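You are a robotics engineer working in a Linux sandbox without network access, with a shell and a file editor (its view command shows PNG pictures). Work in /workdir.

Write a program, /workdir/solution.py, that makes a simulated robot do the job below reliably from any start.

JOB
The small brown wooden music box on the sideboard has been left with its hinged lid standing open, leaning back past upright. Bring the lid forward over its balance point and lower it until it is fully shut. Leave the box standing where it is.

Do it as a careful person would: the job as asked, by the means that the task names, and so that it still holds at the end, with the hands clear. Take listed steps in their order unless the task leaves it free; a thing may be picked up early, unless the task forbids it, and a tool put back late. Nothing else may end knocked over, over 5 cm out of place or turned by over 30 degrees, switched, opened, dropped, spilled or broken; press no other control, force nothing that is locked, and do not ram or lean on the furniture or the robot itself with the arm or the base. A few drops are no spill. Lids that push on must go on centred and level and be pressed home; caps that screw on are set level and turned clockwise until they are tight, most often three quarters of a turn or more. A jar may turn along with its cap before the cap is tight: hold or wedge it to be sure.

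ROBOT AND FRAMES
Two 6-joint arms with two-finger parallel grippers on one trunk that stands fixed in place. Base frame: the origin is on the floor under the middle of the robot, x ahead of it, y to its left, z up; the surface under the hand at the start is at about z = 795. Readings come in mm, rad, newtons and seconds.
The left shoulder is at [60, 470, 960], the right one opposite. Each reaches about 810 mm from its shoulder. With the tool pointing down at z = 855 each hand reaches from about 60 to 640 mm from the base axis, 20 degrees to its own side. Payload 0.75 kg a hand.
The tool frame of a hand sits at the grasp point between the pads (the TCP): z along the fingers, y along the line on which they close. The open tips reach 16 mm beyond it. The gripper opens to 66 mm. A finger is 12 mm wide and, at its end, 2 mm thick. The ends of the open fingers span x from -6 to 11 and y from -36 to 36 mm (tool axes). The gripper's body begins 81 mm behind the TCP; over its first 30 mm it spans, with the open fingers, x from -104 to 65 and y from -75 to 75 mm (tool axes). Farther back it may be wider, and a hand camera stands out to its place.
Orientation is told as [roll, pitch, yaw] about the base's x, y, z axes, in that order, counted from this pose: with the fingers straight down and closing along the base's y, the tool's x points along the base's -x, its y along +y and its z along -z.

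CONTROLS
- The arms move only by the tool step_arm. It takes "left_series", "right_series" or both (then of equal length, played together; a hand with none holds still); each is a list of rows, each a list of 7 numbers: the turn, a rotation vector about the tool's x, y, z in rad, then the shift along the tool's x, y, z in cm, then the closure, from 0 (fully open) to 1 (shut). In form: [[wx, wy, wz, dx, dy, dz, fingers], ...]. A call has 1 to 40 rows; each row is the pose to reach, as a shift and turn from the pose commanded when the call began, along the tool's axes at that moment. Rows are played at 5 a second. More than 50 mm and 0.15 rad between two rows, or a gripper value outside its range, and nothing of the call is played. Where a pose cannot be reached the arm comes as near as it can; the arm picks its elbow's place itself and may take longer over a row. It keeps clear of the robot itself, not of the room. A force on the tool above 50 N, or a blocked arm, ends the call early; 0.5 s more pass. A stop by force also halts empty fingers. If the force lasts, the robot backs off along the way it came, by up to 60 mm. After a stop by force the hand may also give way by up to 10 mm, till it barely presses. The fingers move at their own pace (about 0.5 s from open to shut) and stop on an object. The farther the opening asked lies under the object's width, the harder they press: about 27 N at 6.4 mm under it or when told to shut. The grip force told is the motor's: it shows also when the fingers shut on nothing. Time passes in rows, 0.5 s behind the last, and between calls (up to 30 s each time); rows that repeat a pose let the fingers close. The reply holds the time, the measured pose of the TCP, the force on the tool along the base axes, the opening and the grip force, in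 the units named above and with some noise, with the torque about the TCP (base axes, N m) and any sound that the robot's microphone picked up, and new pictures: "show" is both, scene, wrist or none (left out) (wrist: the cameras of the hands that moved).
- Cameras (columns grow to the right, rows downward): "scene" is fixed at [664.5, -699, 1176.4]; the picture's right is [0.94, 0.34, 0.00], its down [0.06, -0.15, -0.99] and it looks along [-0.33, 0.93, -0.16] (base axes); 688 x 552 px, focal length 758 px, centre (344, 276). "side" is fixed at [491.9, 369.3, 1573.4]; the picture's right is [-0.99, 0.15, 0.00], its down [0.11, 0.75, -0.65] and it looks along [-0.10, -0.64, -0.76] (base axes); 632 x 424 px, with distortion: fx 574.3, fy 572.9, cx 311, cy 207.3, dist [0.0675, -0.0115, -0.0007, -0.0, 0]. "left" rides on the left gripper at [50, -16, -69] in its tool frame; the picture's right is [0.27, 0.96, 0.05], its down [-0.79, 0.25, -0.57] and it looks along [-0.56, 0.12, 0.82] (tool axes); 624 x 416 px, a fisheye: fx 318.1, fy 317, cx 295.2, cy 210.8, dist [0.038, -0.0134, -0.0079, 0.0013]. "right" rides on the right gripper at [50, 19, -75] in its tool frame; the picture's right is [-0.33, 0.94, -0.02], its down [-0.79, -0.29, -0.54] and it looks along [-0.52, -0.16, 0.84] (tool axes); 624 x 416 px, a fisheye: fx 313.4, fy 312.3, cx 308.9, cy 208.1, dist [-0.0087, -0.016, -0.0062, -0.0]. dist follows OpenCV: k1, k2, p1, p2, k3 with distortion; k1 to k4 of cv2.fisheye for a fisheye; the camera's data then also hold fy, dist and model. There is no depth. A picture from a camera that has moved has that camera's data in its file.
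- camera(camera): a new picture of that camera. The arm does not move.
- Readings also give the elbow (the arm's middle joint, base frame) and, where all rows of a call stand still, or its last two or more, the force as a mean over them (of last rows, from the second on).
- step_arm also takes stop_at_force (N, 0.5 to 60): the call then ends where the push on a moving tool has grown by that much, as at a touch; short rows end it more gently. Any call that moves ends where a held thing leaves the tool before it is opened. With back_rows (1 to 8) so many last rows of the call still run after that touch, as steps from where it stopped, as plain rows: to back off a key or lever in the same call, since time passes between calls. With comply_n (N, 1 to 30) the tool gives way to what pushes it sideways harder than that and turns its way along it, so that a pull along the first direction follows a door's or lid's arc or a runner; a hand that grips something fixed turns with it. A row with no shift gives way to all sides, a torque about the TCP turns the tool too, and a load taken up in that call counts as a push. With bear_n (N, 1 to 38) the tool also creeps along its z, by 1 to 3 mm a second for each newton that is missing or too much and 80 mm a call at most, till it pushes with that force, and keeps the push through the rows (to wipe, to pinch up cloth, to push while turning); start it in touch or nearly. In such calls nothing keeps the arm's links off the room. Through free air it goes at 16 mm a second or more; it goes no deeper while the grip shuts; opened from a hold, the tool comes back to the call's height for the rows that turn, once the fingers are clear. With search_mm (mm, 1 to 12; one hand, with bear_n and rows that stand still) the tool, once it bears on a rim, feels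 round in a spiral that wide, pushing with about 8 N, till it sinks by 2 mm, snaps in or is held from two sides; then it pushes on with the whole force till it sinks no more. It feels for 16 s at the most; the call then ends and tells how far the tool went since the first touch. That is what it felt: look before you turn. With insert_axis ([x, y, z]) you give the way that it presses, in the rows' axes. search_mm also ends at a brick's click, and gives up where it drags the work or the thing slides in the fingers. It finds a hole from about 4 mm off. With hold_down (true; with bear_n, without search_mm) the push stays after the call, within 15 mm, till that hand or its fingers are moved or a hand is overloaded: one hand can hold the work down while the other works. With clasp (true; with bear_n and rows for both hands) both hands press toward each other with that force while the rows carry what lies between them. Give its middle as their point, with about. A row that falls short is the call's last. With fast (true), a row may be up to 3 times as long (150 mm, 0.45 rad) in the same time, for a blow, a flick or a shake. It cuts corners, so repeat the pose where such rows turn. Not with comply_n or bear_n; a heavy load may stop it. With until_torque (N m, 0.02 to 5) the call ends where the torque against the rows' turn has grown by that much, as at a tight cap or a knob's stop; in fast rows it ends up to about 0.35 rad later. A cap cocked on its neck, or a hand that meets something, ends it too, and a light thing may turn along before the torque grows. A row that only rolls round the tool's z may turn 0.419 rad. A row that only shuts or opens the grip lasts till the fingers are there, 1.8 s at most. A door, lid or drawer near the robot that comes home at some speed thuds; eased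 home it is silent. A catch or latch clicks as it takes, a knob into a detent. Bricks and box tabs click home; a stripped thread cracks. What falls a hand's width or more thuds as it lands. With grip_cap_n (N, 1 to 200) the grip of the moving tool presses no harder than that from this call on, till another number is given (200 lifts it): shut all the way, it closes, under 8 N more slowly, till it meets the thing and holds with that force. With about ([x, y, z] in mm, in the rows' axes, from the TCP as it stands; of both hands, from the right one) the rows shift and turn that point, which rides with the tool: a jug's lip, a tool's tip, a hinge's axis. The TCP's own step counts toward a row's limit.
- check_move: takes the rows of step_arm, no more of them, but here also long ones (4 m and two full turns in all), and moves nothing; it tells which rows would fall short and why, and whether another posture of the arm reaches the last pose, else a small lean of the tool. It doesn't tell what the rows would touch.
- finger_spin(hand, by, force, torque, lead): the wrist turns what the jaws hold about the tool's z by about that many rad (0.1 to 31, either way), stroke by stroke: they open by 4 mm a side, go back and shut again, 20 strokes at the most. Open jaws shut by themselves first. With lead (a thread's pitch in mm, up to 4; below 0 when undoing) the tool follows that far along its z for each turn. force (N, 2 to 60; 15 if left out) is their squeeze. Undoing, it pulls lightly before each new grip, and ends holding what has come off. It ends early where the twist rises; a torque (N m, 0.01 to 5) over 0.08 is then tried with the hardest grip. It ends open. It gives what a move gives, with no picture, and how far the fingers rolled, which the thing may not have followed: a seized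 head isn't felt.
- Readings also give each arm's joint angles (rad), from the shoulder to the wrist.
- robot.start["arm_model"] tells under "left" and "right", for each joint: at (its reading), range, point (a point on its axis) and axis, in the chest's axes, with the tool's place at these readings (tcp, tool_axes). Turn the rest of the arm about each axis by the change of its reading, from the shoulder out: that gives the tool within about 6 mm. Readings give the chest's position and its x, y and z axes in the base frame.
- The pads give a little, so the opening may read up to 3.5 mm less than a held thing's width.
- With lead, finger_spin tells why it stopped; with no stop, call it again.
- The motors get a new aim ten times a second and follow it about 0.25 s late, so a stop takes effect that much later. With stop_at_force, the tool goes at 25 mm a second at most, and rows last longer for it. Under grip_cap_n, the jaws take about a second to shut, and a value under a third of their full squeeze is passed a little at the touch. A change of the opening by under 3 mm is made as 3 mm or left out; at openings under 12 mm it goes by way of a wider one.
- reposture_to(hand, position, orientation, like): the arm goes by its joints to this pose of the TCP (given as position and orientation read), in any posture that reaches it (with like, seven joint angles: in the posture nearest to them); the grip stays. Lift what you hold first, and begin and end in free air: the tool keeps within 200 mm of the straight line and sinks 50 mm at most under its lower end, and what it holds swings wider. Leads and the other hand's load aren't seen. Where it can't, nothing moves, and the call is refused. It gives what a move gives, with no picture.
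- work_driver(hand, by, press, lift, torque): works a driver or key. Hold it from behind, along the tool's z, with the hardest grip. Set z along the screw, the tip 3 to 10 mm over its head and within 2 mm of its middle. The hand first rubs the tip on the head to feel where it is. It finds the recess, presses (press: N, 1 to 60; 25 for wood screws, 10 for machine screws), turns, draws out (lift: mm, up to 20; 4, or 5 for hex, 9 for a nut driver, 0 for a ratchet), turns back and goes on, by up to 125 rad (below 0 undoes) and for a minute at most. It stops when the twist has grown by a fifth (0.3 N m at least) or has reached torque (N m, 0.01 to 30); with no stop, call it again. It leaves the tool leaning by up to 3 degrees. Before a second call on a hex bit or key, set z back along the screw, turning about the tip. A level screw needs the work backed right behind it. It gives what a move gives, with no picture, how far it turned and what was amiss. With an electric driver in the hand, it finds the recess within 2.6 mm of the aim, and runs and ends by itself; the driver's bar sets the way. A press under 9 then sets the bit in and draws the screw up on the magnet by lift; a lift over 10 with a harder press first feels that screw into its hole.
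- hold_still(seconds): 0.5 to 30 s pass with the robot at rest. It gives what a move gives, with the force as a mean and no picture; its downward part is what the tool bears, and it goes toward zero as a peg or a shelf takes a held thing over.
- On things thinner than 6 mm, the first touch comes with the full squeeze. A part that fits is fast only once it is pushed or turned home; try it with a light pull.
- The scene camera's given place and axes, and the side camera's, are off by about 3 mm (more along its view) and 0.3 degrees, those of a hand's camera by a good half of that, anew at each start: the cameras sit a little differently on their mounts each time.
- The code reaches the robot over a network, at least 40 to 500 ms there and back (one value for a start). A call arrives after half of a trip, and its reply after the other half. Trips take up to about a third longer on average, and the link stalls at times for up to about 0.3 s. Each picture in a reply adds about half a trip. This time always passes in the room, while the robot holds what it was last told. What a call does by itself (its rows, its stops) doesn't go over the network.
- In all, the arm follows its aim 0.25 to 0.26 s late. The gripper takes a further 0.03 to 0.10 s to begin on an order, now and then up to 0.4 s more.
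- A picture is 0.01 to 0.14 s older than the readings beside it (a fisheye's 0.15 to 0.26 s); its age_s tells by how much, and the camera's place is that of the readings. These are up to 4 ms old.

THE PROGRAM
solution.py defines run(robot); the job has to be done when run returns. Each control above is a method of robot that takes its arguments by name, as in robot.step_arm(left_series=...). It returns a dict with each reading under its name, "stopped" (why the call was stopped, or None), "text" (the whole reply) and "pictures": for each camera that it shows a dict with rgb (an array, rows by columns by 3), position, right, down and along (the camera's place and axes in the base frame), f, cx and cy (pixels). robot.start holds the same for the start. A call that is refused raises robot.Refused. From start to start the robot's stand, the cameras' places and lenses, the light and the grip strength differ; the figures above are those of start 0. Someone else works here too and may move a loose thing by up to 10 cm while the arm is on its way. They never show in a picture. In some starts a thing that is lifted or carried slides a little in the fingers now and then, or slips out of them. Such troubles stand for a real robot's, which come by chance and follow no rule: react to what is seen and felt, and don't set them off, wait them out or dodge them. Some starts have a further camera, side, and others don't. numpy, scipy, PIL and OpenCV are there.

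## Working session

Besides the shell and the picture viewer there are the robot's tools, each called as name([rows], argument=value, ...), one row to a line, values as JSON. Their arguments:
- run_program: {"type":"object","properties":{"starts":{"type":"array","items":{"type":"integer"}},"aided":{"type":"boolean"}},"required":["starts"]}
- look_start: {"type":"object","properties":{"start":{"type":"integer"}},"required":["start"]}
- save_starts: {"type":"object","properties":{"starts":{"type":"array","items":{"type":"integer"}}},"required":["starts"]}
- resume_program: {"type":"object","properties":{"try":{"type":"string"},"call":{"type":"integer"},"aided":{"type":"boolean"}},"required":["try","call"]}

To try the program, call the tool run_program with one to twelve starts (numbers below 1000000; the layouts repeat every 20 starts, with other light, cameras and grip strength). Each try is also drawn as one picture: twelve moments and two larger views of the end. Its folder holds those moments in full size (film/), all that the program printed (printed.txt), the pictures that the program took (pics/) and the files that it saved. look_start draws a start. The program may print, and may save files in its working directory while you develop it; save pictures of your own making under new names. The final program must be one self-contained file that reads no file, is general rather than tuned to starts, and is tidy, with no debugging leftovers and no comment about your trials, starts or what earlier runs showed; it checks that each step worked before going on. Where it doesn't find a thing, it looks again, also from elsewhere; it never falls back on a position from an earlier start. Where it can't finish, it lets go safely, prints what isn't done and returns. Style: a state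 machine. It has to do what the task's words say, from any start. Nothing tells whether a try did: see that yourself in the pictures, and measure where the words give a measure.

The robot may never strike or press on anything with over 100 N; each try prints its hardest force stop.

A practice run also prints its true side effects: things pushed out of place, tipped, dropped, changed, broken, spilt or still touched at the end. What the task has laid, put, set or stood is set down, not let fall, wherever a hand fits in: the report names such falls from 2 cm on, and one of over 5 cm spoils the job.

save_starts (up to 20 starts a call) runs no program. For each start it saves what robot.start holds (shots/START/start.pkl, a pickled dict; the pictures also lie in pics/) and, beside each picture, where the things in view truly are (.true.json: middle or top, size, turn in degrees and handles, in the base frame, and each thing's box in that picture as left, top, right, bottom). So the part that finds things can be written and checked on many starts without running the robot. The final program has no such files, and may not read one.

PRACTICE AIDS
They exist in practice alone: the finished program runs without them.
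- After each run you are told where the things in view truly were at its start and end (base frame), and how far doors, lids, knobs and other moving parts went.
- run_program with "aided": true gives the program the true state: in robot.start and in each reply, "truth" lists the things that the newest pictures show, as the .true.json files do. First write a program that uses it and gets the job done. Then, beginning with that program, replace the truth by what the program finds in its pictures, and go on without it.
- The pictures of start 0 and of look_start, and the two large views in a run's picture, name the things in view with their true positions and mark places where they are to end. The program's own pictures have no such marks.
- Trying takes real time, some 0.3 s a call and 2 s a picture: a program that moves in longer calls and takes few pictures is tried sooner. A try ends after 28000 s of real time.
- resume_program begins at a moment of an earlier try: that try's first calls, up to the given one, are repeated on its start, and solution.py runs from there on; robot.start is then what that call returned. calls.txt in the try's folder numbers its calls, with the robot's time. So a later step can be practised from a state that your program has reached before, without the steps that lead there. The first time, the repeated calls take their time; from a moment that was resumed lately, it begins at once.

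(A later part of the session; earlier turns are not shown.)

run_program(starts=[113610,224711,335812,446913,558014,669115,780216,891317,902418,13519])

```text
start 113610: the program ran to its end; ended at 191 s after 125 calls; force stops 0; side effects: none; picture: runs/029_start113610/film.png
truly, at the start (base frame, mm): music box lid middle [502.0, 6.0, 911.0], turned to 100.0 degrees (shut 0.0, open 100.0); music box crank middle [443.0, -86.0, 808.0], turned to 0.0 degrees (shut 0.0, open 360.0); music box drum middle [458.0, 12.0, 831.0], turned to 0.0 degrees (shut 0.0, open 360.0); music box middle [441.0, 15.0, 820.0], turned -98.0 degrees; framed print middle [562.0, 357.0, 883.0], turned -63.0 degrees; preserve jar lid middle [654.0, 219.0, 874.0], turned 163.0 degrees; east sideboard drawer middle [414.0, -42.0, 665.0], slid to 0.0 (shut 0.0, open 290.0); preserve jar middle [654.0, 219.0, 829.0], turned 163.0 degrees
truly, at the end (base frame, mm): music box lid middle [436.0, 16.0, 866.0], turned to -0.0 degrees (shut 0.0, open 100.0); music box crank middle [443.0, -86.0, 808.0], turned to -0.0 degrees (shut 0.0, open 360.0); framed print middle [562.0, 357.0, 883.0], turned -63.0 degrees; music box middle [441.0, 15.0, 820.0], turned -98.0 degrees; preserve jar lid middle [654.0, 219.0, 874.0], turned 163.0 degrees
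truly, parts that move: music box lid turns from 0 (shut) to 100 (open) degrees: 100 at the start, -0 to 100 on the way, -0 at the end; music box crank turns from 0 (shut) to 360 (open) degrees: 0 at the start, 0 to 0 on the way, -0 at the end; music box drum turns from 0 (shut) to 360 (open) degrees: 0 at the start, 0 to 0 on the way, -0 at the end; east sideboard drawer slides from 0 (shut) to 290 (open) mm: 0 at the start, 0 to 0 on the way, 0 at the end
The box is at [454.  13. 861.], its lid at 100 degrees.
Done: the lid is shut.

start 224711: the program ran to its end; ended at 128 s after 121 calls; force stops 0; side effects: none; picture: runs/029_start224711/film.png
truly, at the start (base frame, mm): music box lid middle [537.0, 41.0, 942.0], turned to 92.5 degrees (shut 0.0, open 100.0); music box drum middle [505.0, 21.0, 860.0], turned to 0.0 degrees (shut 0.0, open 360.0); music box middle [490.0, 12.0, 849.0], turned -58.0 degrees; music box crank middle [557.0, -63.0, 838.0], turned to -0.0 degrees (shut 0.0, open 360.0); dye jar lid middle [643.0, -199.0, 927.0], turned -38.0 degrees; east sideboard drawer middle [449.0, -34.0, 691.0], slid to 0.0 (shut 0.0, open 299.0); dye jar middle [643.0, -199.0, 871.0], turned -38.0 degrees; preserve jar lid middle [640.0, 217.0, 907.0], turned 151.0 degrees; framed print middle [602.0, 373.0, 916.0], turned -96.0 degrees
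truly, at the end (base frame, mm): music box lid middle [487.0, 10.0, 895.0], turned to -0.0 degrees (shut 0.0, open 100.0); dye jar lid middle [643.0, -199.0, 927.0], turned -38.0 degrees; music box drum middle [505.0, 21.0, 860.0], turned to 0.0 degrees (shut 0.0, open 360.0); framed print middle [602.0, 373.0, 916.0], turned -96.0 degrees; music box middle [490.0, 12.0, 849.0], turned -58.0 degrees; preserve jar lid middle [640.0, 217.0, 907.0], turned 151.0 degrees; music box crank middle [557.0, -63.0, 838.0], turned to -0.0 degrees (shut 0.0, open 360.0); dye jar middle [643.0, -199.0, 871.0], turned -38.0 degrees; preserve jar middle [640.0, 217.0, 860.0], turned 151.0 degrees
truly, parts that move: music box lid turns from 0 (shut) to 100 (open) degrees: 92.5 at the start, -0 to 92.5 on the way, -0 at the end; music box drum turns from 0 (shut) to 360 (open) degrees: 0 at the start, 0 to 0 on the way, 0 at the end; music box crank turns from 0 (shut) to 360 (open) degrees: -0 at the start, -0 to -0 on the way, -0 at the end; east sideboard drawer slides from 0 (shut) to 299 (open) mm: 0 at the start, 0 to 0 on the way, 0 at the end
The box is at [506.  21. 891.], its lid at 93 degrees.
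Done: the lid is shut.

start 335812: the program ran to its end; ended at 145 s after 119 calls; force stops 0; side effects: none; picture: runs/029_start335812/film.png
truly, at the start (base frame, mm): music box lid middle [506.0, -7.0, 858.0], turned to 93.4 degrees (shut 0.0, open 100.0); music box crank middle [466.0, -97.0, 763.0], turned to -0.0 degrees (shut 0.0, open 360.0); music box drum middle [471.0, -5.0, 784.0], turned to 0.0 degrees (shut 0.0, open 360.0); music box middle [455.0, -4.0, 774.0], turned -94.0 degrees; east sideboard drawer middle [416.0, -47.0, 632.0], slid to 0.0 (shut 0.0, open 272.0); preserve jar lid middle [643.0, 195.0, 847.0], turned 61.0 degrees; framed print middle [552.0, 339.0, 836.0], turned -131.0 degrees
truly, at the end (base frame, mm): music box lid middle [451.0, -4.0, 815.0], turned to -0.0 degrees (shut 0.0, open 100.0); music box crank middle [465.0, -97.0, 763.0], turned to -0.0 degrees (shut 0.0, open 360.0); framed print middle [552.0, 339.0, 836.0], turned -131.0 degrees; music box middle [455.0, -4.0, 774.0], turned -94.0 degrees; preserve jar lid middle [643.0, 195.0, 847.0], turned 61.0 degrees; preserve jar middle [643.0, 195.0, 795.0], turned 61.0 degrees
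truly, parts that move: music box lid turns from 0 (shut) to 100 (open) degrees: 93.4 at the start, -0 to 93.4 on the way, -0 at the end; music box crank turns from 0 (shut) to 360 (open) degrees: -0 at the start, -0 to -0 on the way, -0 at the end; music box drum turns from 0 (shut) to 360 (open) degrees: 0 at the start, 0 to 0 on the way, -0 at the end; east sideboard drawer slides from 0 (shut) to 272 (open) mm: 0 at the start, 0 to 0 on the way, 0 at the end
The box is at [472.  -3. 808.], its lid at 92 degrees.
Done: the lid is shut.

start 446913: the program ran to its end; ended at 185 s after 127 calls; force stops 0; side effects: none; picture: runs/029_start446913/film.png
truly, at the start (base frame, mm): music box lid middle [527.0, -33.0, 928.0], turned to 100.0 degrees (shut 0.0, open 100.0); music box drum middle [482.0, -30.0, 845.0], turned to 0.0 degrees (shut 0.0, open 360.0); music box middle [463.0, -29.0, 834.0], turned -94.0 degrees; music box crank middle [475.0, -133.0, 821.0], turned to -0.0 degrees (shut 0.0, open 360.0); framed print middle [546.0, 357.0, 899.0], turned -100.0 degrees; east sideboard drawer middle [429.0, -74.0, 675.0], slid to 0.0 (shut 0.0, open 297.0)
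truly, at the end (base frame, mm): music box lid middle [459.0, -28.0, 880.0], turned to -0.0 degrees (shut 0.0, open 100.0); music box crank middle [475.0, -133.0, 821.0], turned to -0.0 degrees (shut 0.0, open 360.0); framed print middle [546.0, 357.0, 899.0], turned -100.0 degrees; music box middle [463.0, -29.0, 834.0], turned -94.0 degrees
truly, parts that move: music box lid turns from 0 (shut) to 100 (open) degrees: 100 at the start, -0 to 100 on the way, -0 at the end; music box drum turns from 0 (shut) to 360 (open) degrees: 0 at the start, 0 to 0 on the way, -0 at the end; music box crank turns from 0 (shut) to 360 (open) degrees: -0 at the start, -0 to -0 on the way, -0 at the end; east sideboard drawer slides from 0 (shut) to 297 (open) mm: 0 at the start, 0 to 0 on the way, 0 at the end
The box is at [485. -26. 873.], its lid at 100 degrees.
Done: the lid is shut.

start 558014: the program ran to its end; ended at 135 s after 130 calls; force stops 0; side effects: none; picture: runs/029_start558014/film.png
truly, at the start (base frame, mm): music box lid middle [555.0, 57.0, 919.0], turned to 100.0 degrees (shut 0.0, open 100.0); music box drum middle [513.0, 72.0, 838.0], turned to 0.0 degrees (shut 0.0, open 360.0); music box middle [495.0, 77.0, 827.0], turned -109.0 degrees; music box crank middle [479.0, -25.0, 815.0], turned to 0.0 degrees (shut 0.0, open 360.0); framed print middle [580.0, 425.0, 893.0], turned -138.0 degrees; east sideboard drawer middle [472.0, 14.0, 670.0], slid to 0.0 (shut 0.0, open 297.0)
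truly, at the end (base frame, mm): music box lid middle [491.0, 79.0, 872.0], turned to -0.0 degrees (shut 0.0, open 100.0); music box crank middle [479.0, -24.0, 815.0], turned to 0.0 degrees (shut 0.0, open 360.0); music box middle [495.0, 77.0, 827.0], turned -109.0 degrees; framed print middle [580.0, 425.0, 893.0], turned -138.0 degrees
truly, parts that move: music box lid turns from 0 (shut) to 100 (open) degrees: 100 at the start, -0 to 100 on the way, -0 at the end; music box drum turns from 0 (shut) to 360 (open) degrees: 0 at the start, 0 to 0 on the way, -0 at the end; music box crank turns from 0 (shut) to 360 (open) degrees: 0 at the start, 0 to 0 on the way, 0 at the end; east sideboard drawer slides from 0 (shut) to 297 (open) mm: 0 at the start, 0 to 0 on the way, 0 at the end
The box is at [513.  76. 868.], its lid at 99 degrees.
Done: the lid is shut.

start 669115: the program ran to its end; ended at 133 s after 122 calls; force stops 0; side effects: none; picture: runs/029_start669115/film.png
truly, at the start (base frame, mm): music box lid middle [500.0, -15.0, 850.0], turned to 100.0 degrees (shut 0.0, open 100.0); music box drum middle [463.0, -33.0, 775.0], turned to 0.0 degrees (shut 0.0, open 360.0); music box middle [449.0, -40.0, 765.0], turned -64.0 degrees; framed print middle [525.0, 299.0, 825.0], turned -129.0 degrees; music box crank middle [504.0, -115.0, 754.0], turned to 0.0 degrees (shut 0.0, open 360.0); preserve jar lid middle [600.0, -330.0, 836.0], turned 158.0 degrees; preserve jar middle [600.0, -330.0, 783.0], turned 158.0 degrees
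truly, at the end (base frame, mm): music box lid middle [445.0, -42.0, 808.0], turned to -0.0 degrees (shut 0.0, open 100.0); framed print middle [525.0, 299.0, 825.0], turned -129.0 degrees; music box drum middle [463.0, -33.0, 775.0], turned to -0.0 degrees (shut 0.0, open 360.0); music box middle [449.0, -40.0, 765.0], turned -64.0 degrees; music box crank middle [504.0, -116.0, 754.0], turned to -0.0 degrees (shut 0.0, open 360.0); preserve jar lid middle [600.0, -330.0, 836.0], turned 158.0 degrees; preserve jar middle [600.0, -330.0, 783.0], turned 158.0 degrees
truly, parts that move: music box lid turns from 0 (shut) to 100 (open) degrees: 100 at the start, -0 to 100 on the way, -0 at the end; music box drum turns from 0 (shut) to 360 (open) degrees: 0 at the start, 0 to 0 on the way, -0 at the end; music box crank turns from 0 (shut) to 360 (open) degrees: 0 at the start, 0 to 0 on the way, -0 at the end
The box is at [464. -33. 799.], its lid at 100 degrees.
Done: the lid is shut.

start 780216: the program ran to its end; ended at 121 s after 120 calls; force stops 0; side effects: none; picture: runs/029_start780216/film.png
truly, at the start (base frame, mm): music box lid middle [540.0, 181.0, 953.0], turned to 100.0 degrees (shut 0.0, open 100.0); music box drum middle [509.0, 147.0, 871.0], turned to 0.0 degrees (shut 0.0, open 360.0); music box middle [497.0, 134.0, 860.0], turned -42.0 degrees; framed print middle [545.0, 516.0, 929.0], turned -37.0 degrees; lid middle [642.0, 348.0, 987.0], turned 46.0 degrees; coffee jar middle [642.0, 348.0, 909.0], turned 46.0 degrees; music box crank middle [586.0, 78.0, 848.0], turned to 0.0 degrees (shut 0.0, open 360.0); east sideboard drawer middle [474.0, 66.0, 701.0], slid to 0.0 (shut 0.0, open 303.0)
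truly, at the end (base frame, mm): music box lid middle [494.0, 130.0, 905.0], turned to -0.0 degrees (shut 0.0, open 100.0); lid middle [642.0, 348.0, 987.0], turned 46.0 degrees; music box drum middle [509.0, 147.0, 871.0], turned to -0.0 degrees (shut 0.0, open 360.0); framed print middle [545.0, 516.0, 929.0], turned -37.0 degrees; music box middle [497.0, 134.0, 860.0], turned -42.0 degrees; coffee jar middle [642.0, 348.0, 909.0], turned 46.0 degrees; music box crank middle [586.0, 77.0, 848.0], turned to -0.0 degrees (shut 0.0, open 360.0)
truly, parts that move: music box lid turns from 0 (shut) to 100 (open) degrees: 100 at the start, -0 to 100 on the way, -0 at the end; music box drum turns from 0 (shut) to 360 (open) degrees: 0 at the start, 0 to 0 on the way, -0 at the end; music box crank turns from 0 (shut) to 360 (open) degrees: 0 at the start, 0 to 0 on the way, -0 at the end; east sideboard drawer slides from 0 (shut) to 303 (open) mm: 0 at the start, 0 to 0 on the way, 0 at the end
The box is at [504. 144. 896.], its lid at 100 degrees.
Done: the lid is shut.

start 891317: the program ran to its end; ended at 135 s after 117 calls; force stops 0; side effects: none; picture: runs/029_start891317/film.png
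truly, at the start (base frame, mm): music box lid middle [580.0, -48.0, 947.0], turned to 93.2 degrees (shut 0.0, open 100.0); music box crank middle [507.0, -133.0, 838.0], turned to -0.0 degrees (shut 0.0, open 360.0); music box drum middle [542.0, -34.0, 862.0], turned to 0.0 degrees (shut 0.0, open 360.0); music box middle [525.0, -28.0, 851.0], turned -110.0 degrees; book middle [642.0, -292.0, 906.0], turned -57.0 degrees; preserve jar lid middle [706.0, -121.0, 929.0], turned -178.0 degrees; east sideboard drawer middle [474.0, -78.0, 692.0], slid to 0.0 (shut 0.0, open 299.0); framed print middle [619.0, 347.0, 917.0], turned -89.0 degrees; preserve jar middle [706.0, -121.0, 871.0], turned -178.0 degrees
truly, at the end (base frame, mm): music box lid middle [520.0, -26.0, 897.0], turned to -0.0 degrees (shut 0.0, open 100.0); music box crank middle [507.0, -133.0, 838.0], turned to -0.0 degrees (shut 0.0, open 360.0); book middle [642.0, -292.0, 906.0], turned -57.0 degrees; framed print middle [619.0, 347.0, 917.0], turned -89.0 degrees; music box middle [525.0, -28.0, 851.0], turned -110.0 degrees; lid middle [703.0, 118.0, 924.0], turned 24.0 degrees; preserve jar lid middle [706.0, -121.0, 929.0], turned -178.0 degrees
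truly, parts that move: music box lid turns from 0 (shut) to 100 (open) degrees: 93.2 at the start, -0 to 93.2 on the way, -0 at the end; music box crank turns from 0 (shut) to 360 (open) degrees: -0 at the start, -0 to -0 on the way, -0 at the end; music box drum turns from 0 (shut) to 360 (open) degrees: 0 at the start, 0 to 0 on the way, 0 at the end; east sideboard drawer slides from 0 (shut) to 299 (open) mm: 0 at the start, 0 to 0 on the way, 0 at the end
The box is at [540. -32. 891.], its lid at 93 degrees.
Done: the lid is shut.

start 902418: the program ran to its end; ended at 116 s after 115 calls; force stops 0; side effects: none; picture: runs/029_start902418/film.png
truly, at the start (base frame, mm): music box lid middle [509.0, 168.0, 934.0], turned to 92.2 degrees (shut 0.0, open 100.0); music box drum middle [487.0, 137.0, 851.0], turned to 0.0 degrees (shut 0.0, open 360.0); music box middle [476.0, 123.0, 840.0], turned -36.0 degrees; yarn cone middle [618.0, 318.0, 881.0], turned 176.0 degrees; framed print middle [546.0, 487.0, 905.0], turned -142.0 degrees; music box crank middle [569.0, 77.0, 828.0], turned to -0.0 degrees (shut 0.0, open 360.0); preserve jar lid middle [692.0, 9.0, 917.0], turned 121.0 degrees; east sideboard drawer middle [462.0, 62.0, 684.0], slid to 0.0 (shut 0.0, open 294.0)
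truly, at the end (base frame, mm): music box lid middle [473.0, 119.0, 886.0], turned to -0.0 degrees (shut 0.0, open 100.0); music box drum middle [487.0, 137.0, 851.0], turned to -0.0 degrees (shut 0.0, open 360.0); music box middle [476.0, 123.0, 840.0], turned -36.0 degrees; framed print middle [546.0, 487.0, 905.0], turned -142.0 degrees; yarn cone middle [618.0, 318.0, 881.0], turned 176.0 degrees; music box crank middle [569.0, 77.0, 828.0], turned to -0.0 degrees (shut 0.0, open 360.0); preserve jar lid middle [692.0, 9.0, 917.0], turned 121.0 degrees
truly, parts that move: music box lid turns from 0 (shut) to 100 (open) degrees: 92.2 at the start, -0 to 92.2 on the way, -0 at the end; music box drum turns from 0 (shut) to 360 (open) degrees: 0 at the start, 0 to 0 on the way, -0 at the end; music box crank turns from 0 (shut) to 360 (open) degrees: -0 at the start, -0 to -0 on the way, -0 at the end; east sideboard drawer slides from 0 (shut) to 294 (open) mm: 0 at the start, 0 to 0 on the way, 0 at the end
The box is at [492. 136. 884.], its lid at 92 degrees.
Done: the lid is shut.

start 13519: the program ran to its end; ended at 115 s after 124 calls; force stops 0; side effects: none; picture: runs/029_start13519/film.png
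truly, at the start (base frame, mm): music box lid middle [498.0, -60.0, 826.0], turned to 100.0 degrees (shut 0.0, open 100.0); music box crank middle [416.0, -112.0, 734.0], turned to 0.0 degrees (shut 0.0, open 360.0); preserve jar lid middle [588.0, -324.0, 795.0], turned 9.0 degrees; music box drum middle [465.0, -38.0, 754.0], turned to 0.0 degrees (shut 0.0, open 360.0); music box middle [452.0, -29.0, 745.0], turned -123.0 degrees; preserve jar middle [588.0, -324.0, 754.0], turned 9.0 degrees; framed print middle [539.0, 279.0, 803.0], turned -106.0 degrees; east sideboard drawer middle [409.0, -80.0, 606.0], slid to 0.0 (shut 0.0, open 262.0)
truly, at the end (base frame, mm): music box lid middle [449.0, -27.0, 785.0], turned to -0.0 degrees (shut 0.0, open 100.0); music box crank middle [416.0, -112.0, 734.0], turned to -0.0 degrees (shut 0.0, open 360.0); framed print middle [539.0, 279.0, 803.0], turned -106.0 degrees; preserve jar lid middle [588.0, -324.0, 795.0], turned 9.0 degrees; music box middle [452.0, -29.0, 745.0], turned -123.0 degrees; preserve jar middle [588.0, -324.0, 754.0], turned 9.0 degrees
truly, parts that move: music box lid turns from 0 (shut) to 100 (open) degrees: 100 at the start, -0 to 100 on the way, -0 at the end; music box crank turns from 0 (shut) to 360 (open) degrees: 0 at the start, 0 to 0 on the way, -0 at the end; music box drum turns from 0 (shut) to 360 (open) degrees: 0 at the start, -0.2 to 0 on the way, -0.2 at the end; east sideboard drawer slides from 0 (shut) to 262 (open) mm: 0 at the start, 0 to 0 on the way, 0 at the end
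The box is at [462. -42. 784.], its lid at 100 degrees.
Done: the lid is shut.
```

View /workdir/runs/029_start780216/film.png

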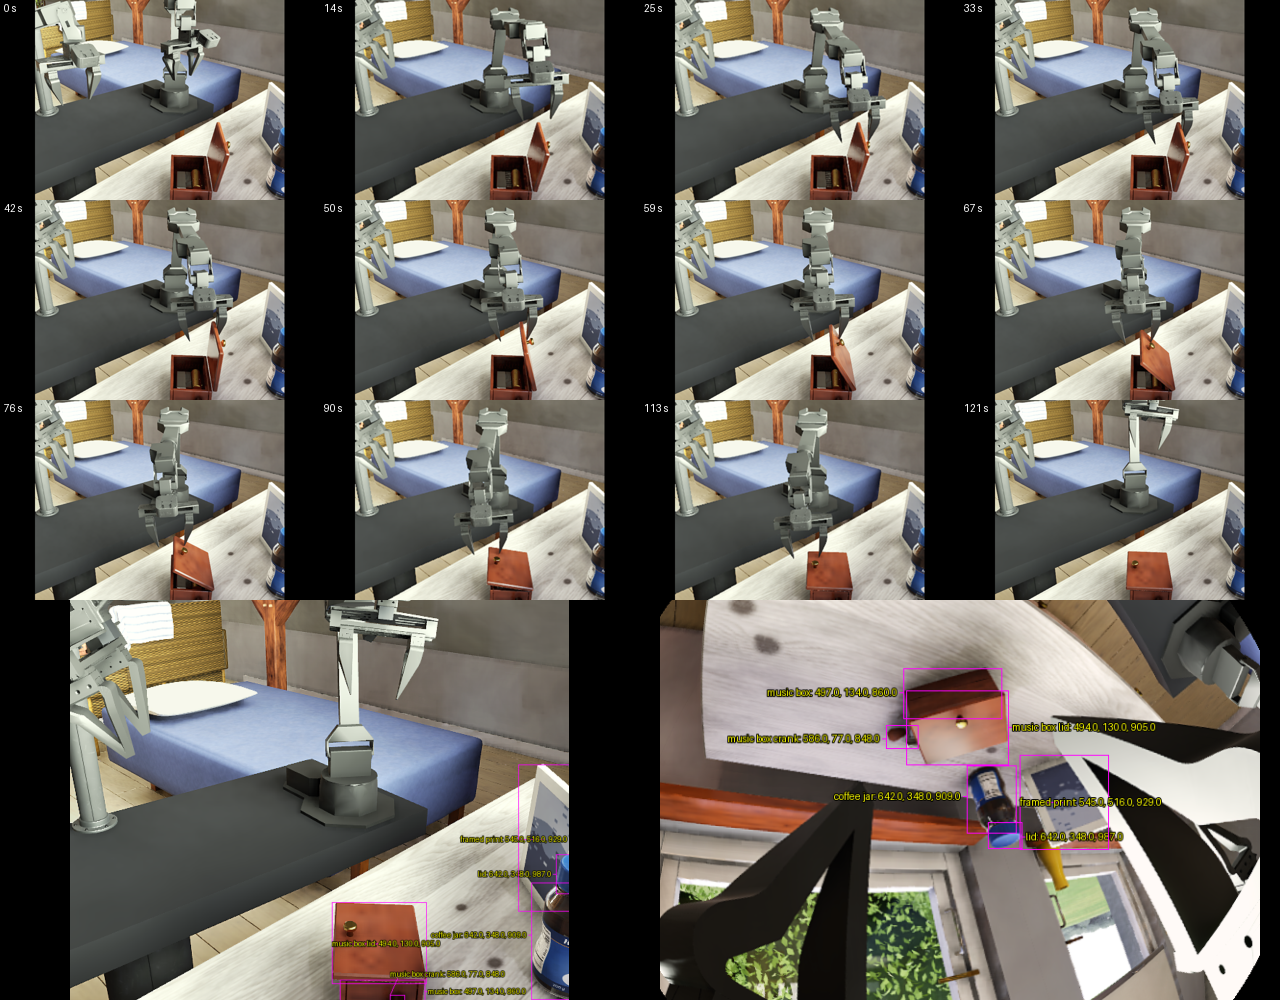

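```bash
cd /workdir && cmp solution.py dev/final.py && cmp solution.py runs/029_start13519/solution.py && echo same; for d in runs/02[89]_*; do ls $d/pics | grep -q side || echo "no side: $d"; done; for d in runs/02[3-6]_*; do ls $d/pics | grep -q side || echo "no side: $d"; done; grep -n "#" solution.py | cut -c1-140
```

```text
same
20:# The robot (mm, s).
22:EASY_REACH = 570.0  # from shoulder to wrist, with the elbow still bent
27:# The hand, in tool axes (mm).
30:GUNSIGHT = np.array([14.0, 0.0, 16.0])  # the hand's camera has a clear view past this point
36:# The box (mm). Its size is only a first guess for the fit.
43:# The search (mm, rad).
49:PLAINLY_SEEN, PARTLY_SEEN = 0.45, 0.3  # shares of the outline
51:# How far a camera may be from where it is said to be: turn (rad) and shift (mm).
56:# The stroke (mm, rad, mm/s, N).
57:FORK_ANGLE = np.radians(85)  # the fingers stay parallel to a lid at this angle
59:TOUCH_INSET = 30.0  # from the lid's free edge
60:TOUCH_ASIDE = 0.29  # share of the width from the lid's middle, where its knob is
67:EASE_STEP, STALL_STEPS = 3.0, 8  # so many steps are more than the joints' friction can take up
70:# How far the lid may be seen from the angle expected: untouched, under the finger and shut.
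72:# How far the box may be seen from its place (mm, rad) before the stroke is planned anew.
74:# How far the box may slide along with the finger (mm) before the lid is pinched.
76:# With the lid pinched: the share of the box's drift that each step takes back, and the rise (mm) that it lets pass.
110:# ------------------------------------------------------------------------------------------------------------ the box
201:# ------------------------------------------------------------------------------------------------------------- seeing
327:    agreement: float  # the share of the outline that lies on such pixels
328:    length: float  # of the whole outline, against the box's size
408:# ------------------------------------------------------------------------------------------------------------- moving
543:# ------------------------------------------------------------------------------------------------------------ the job
```

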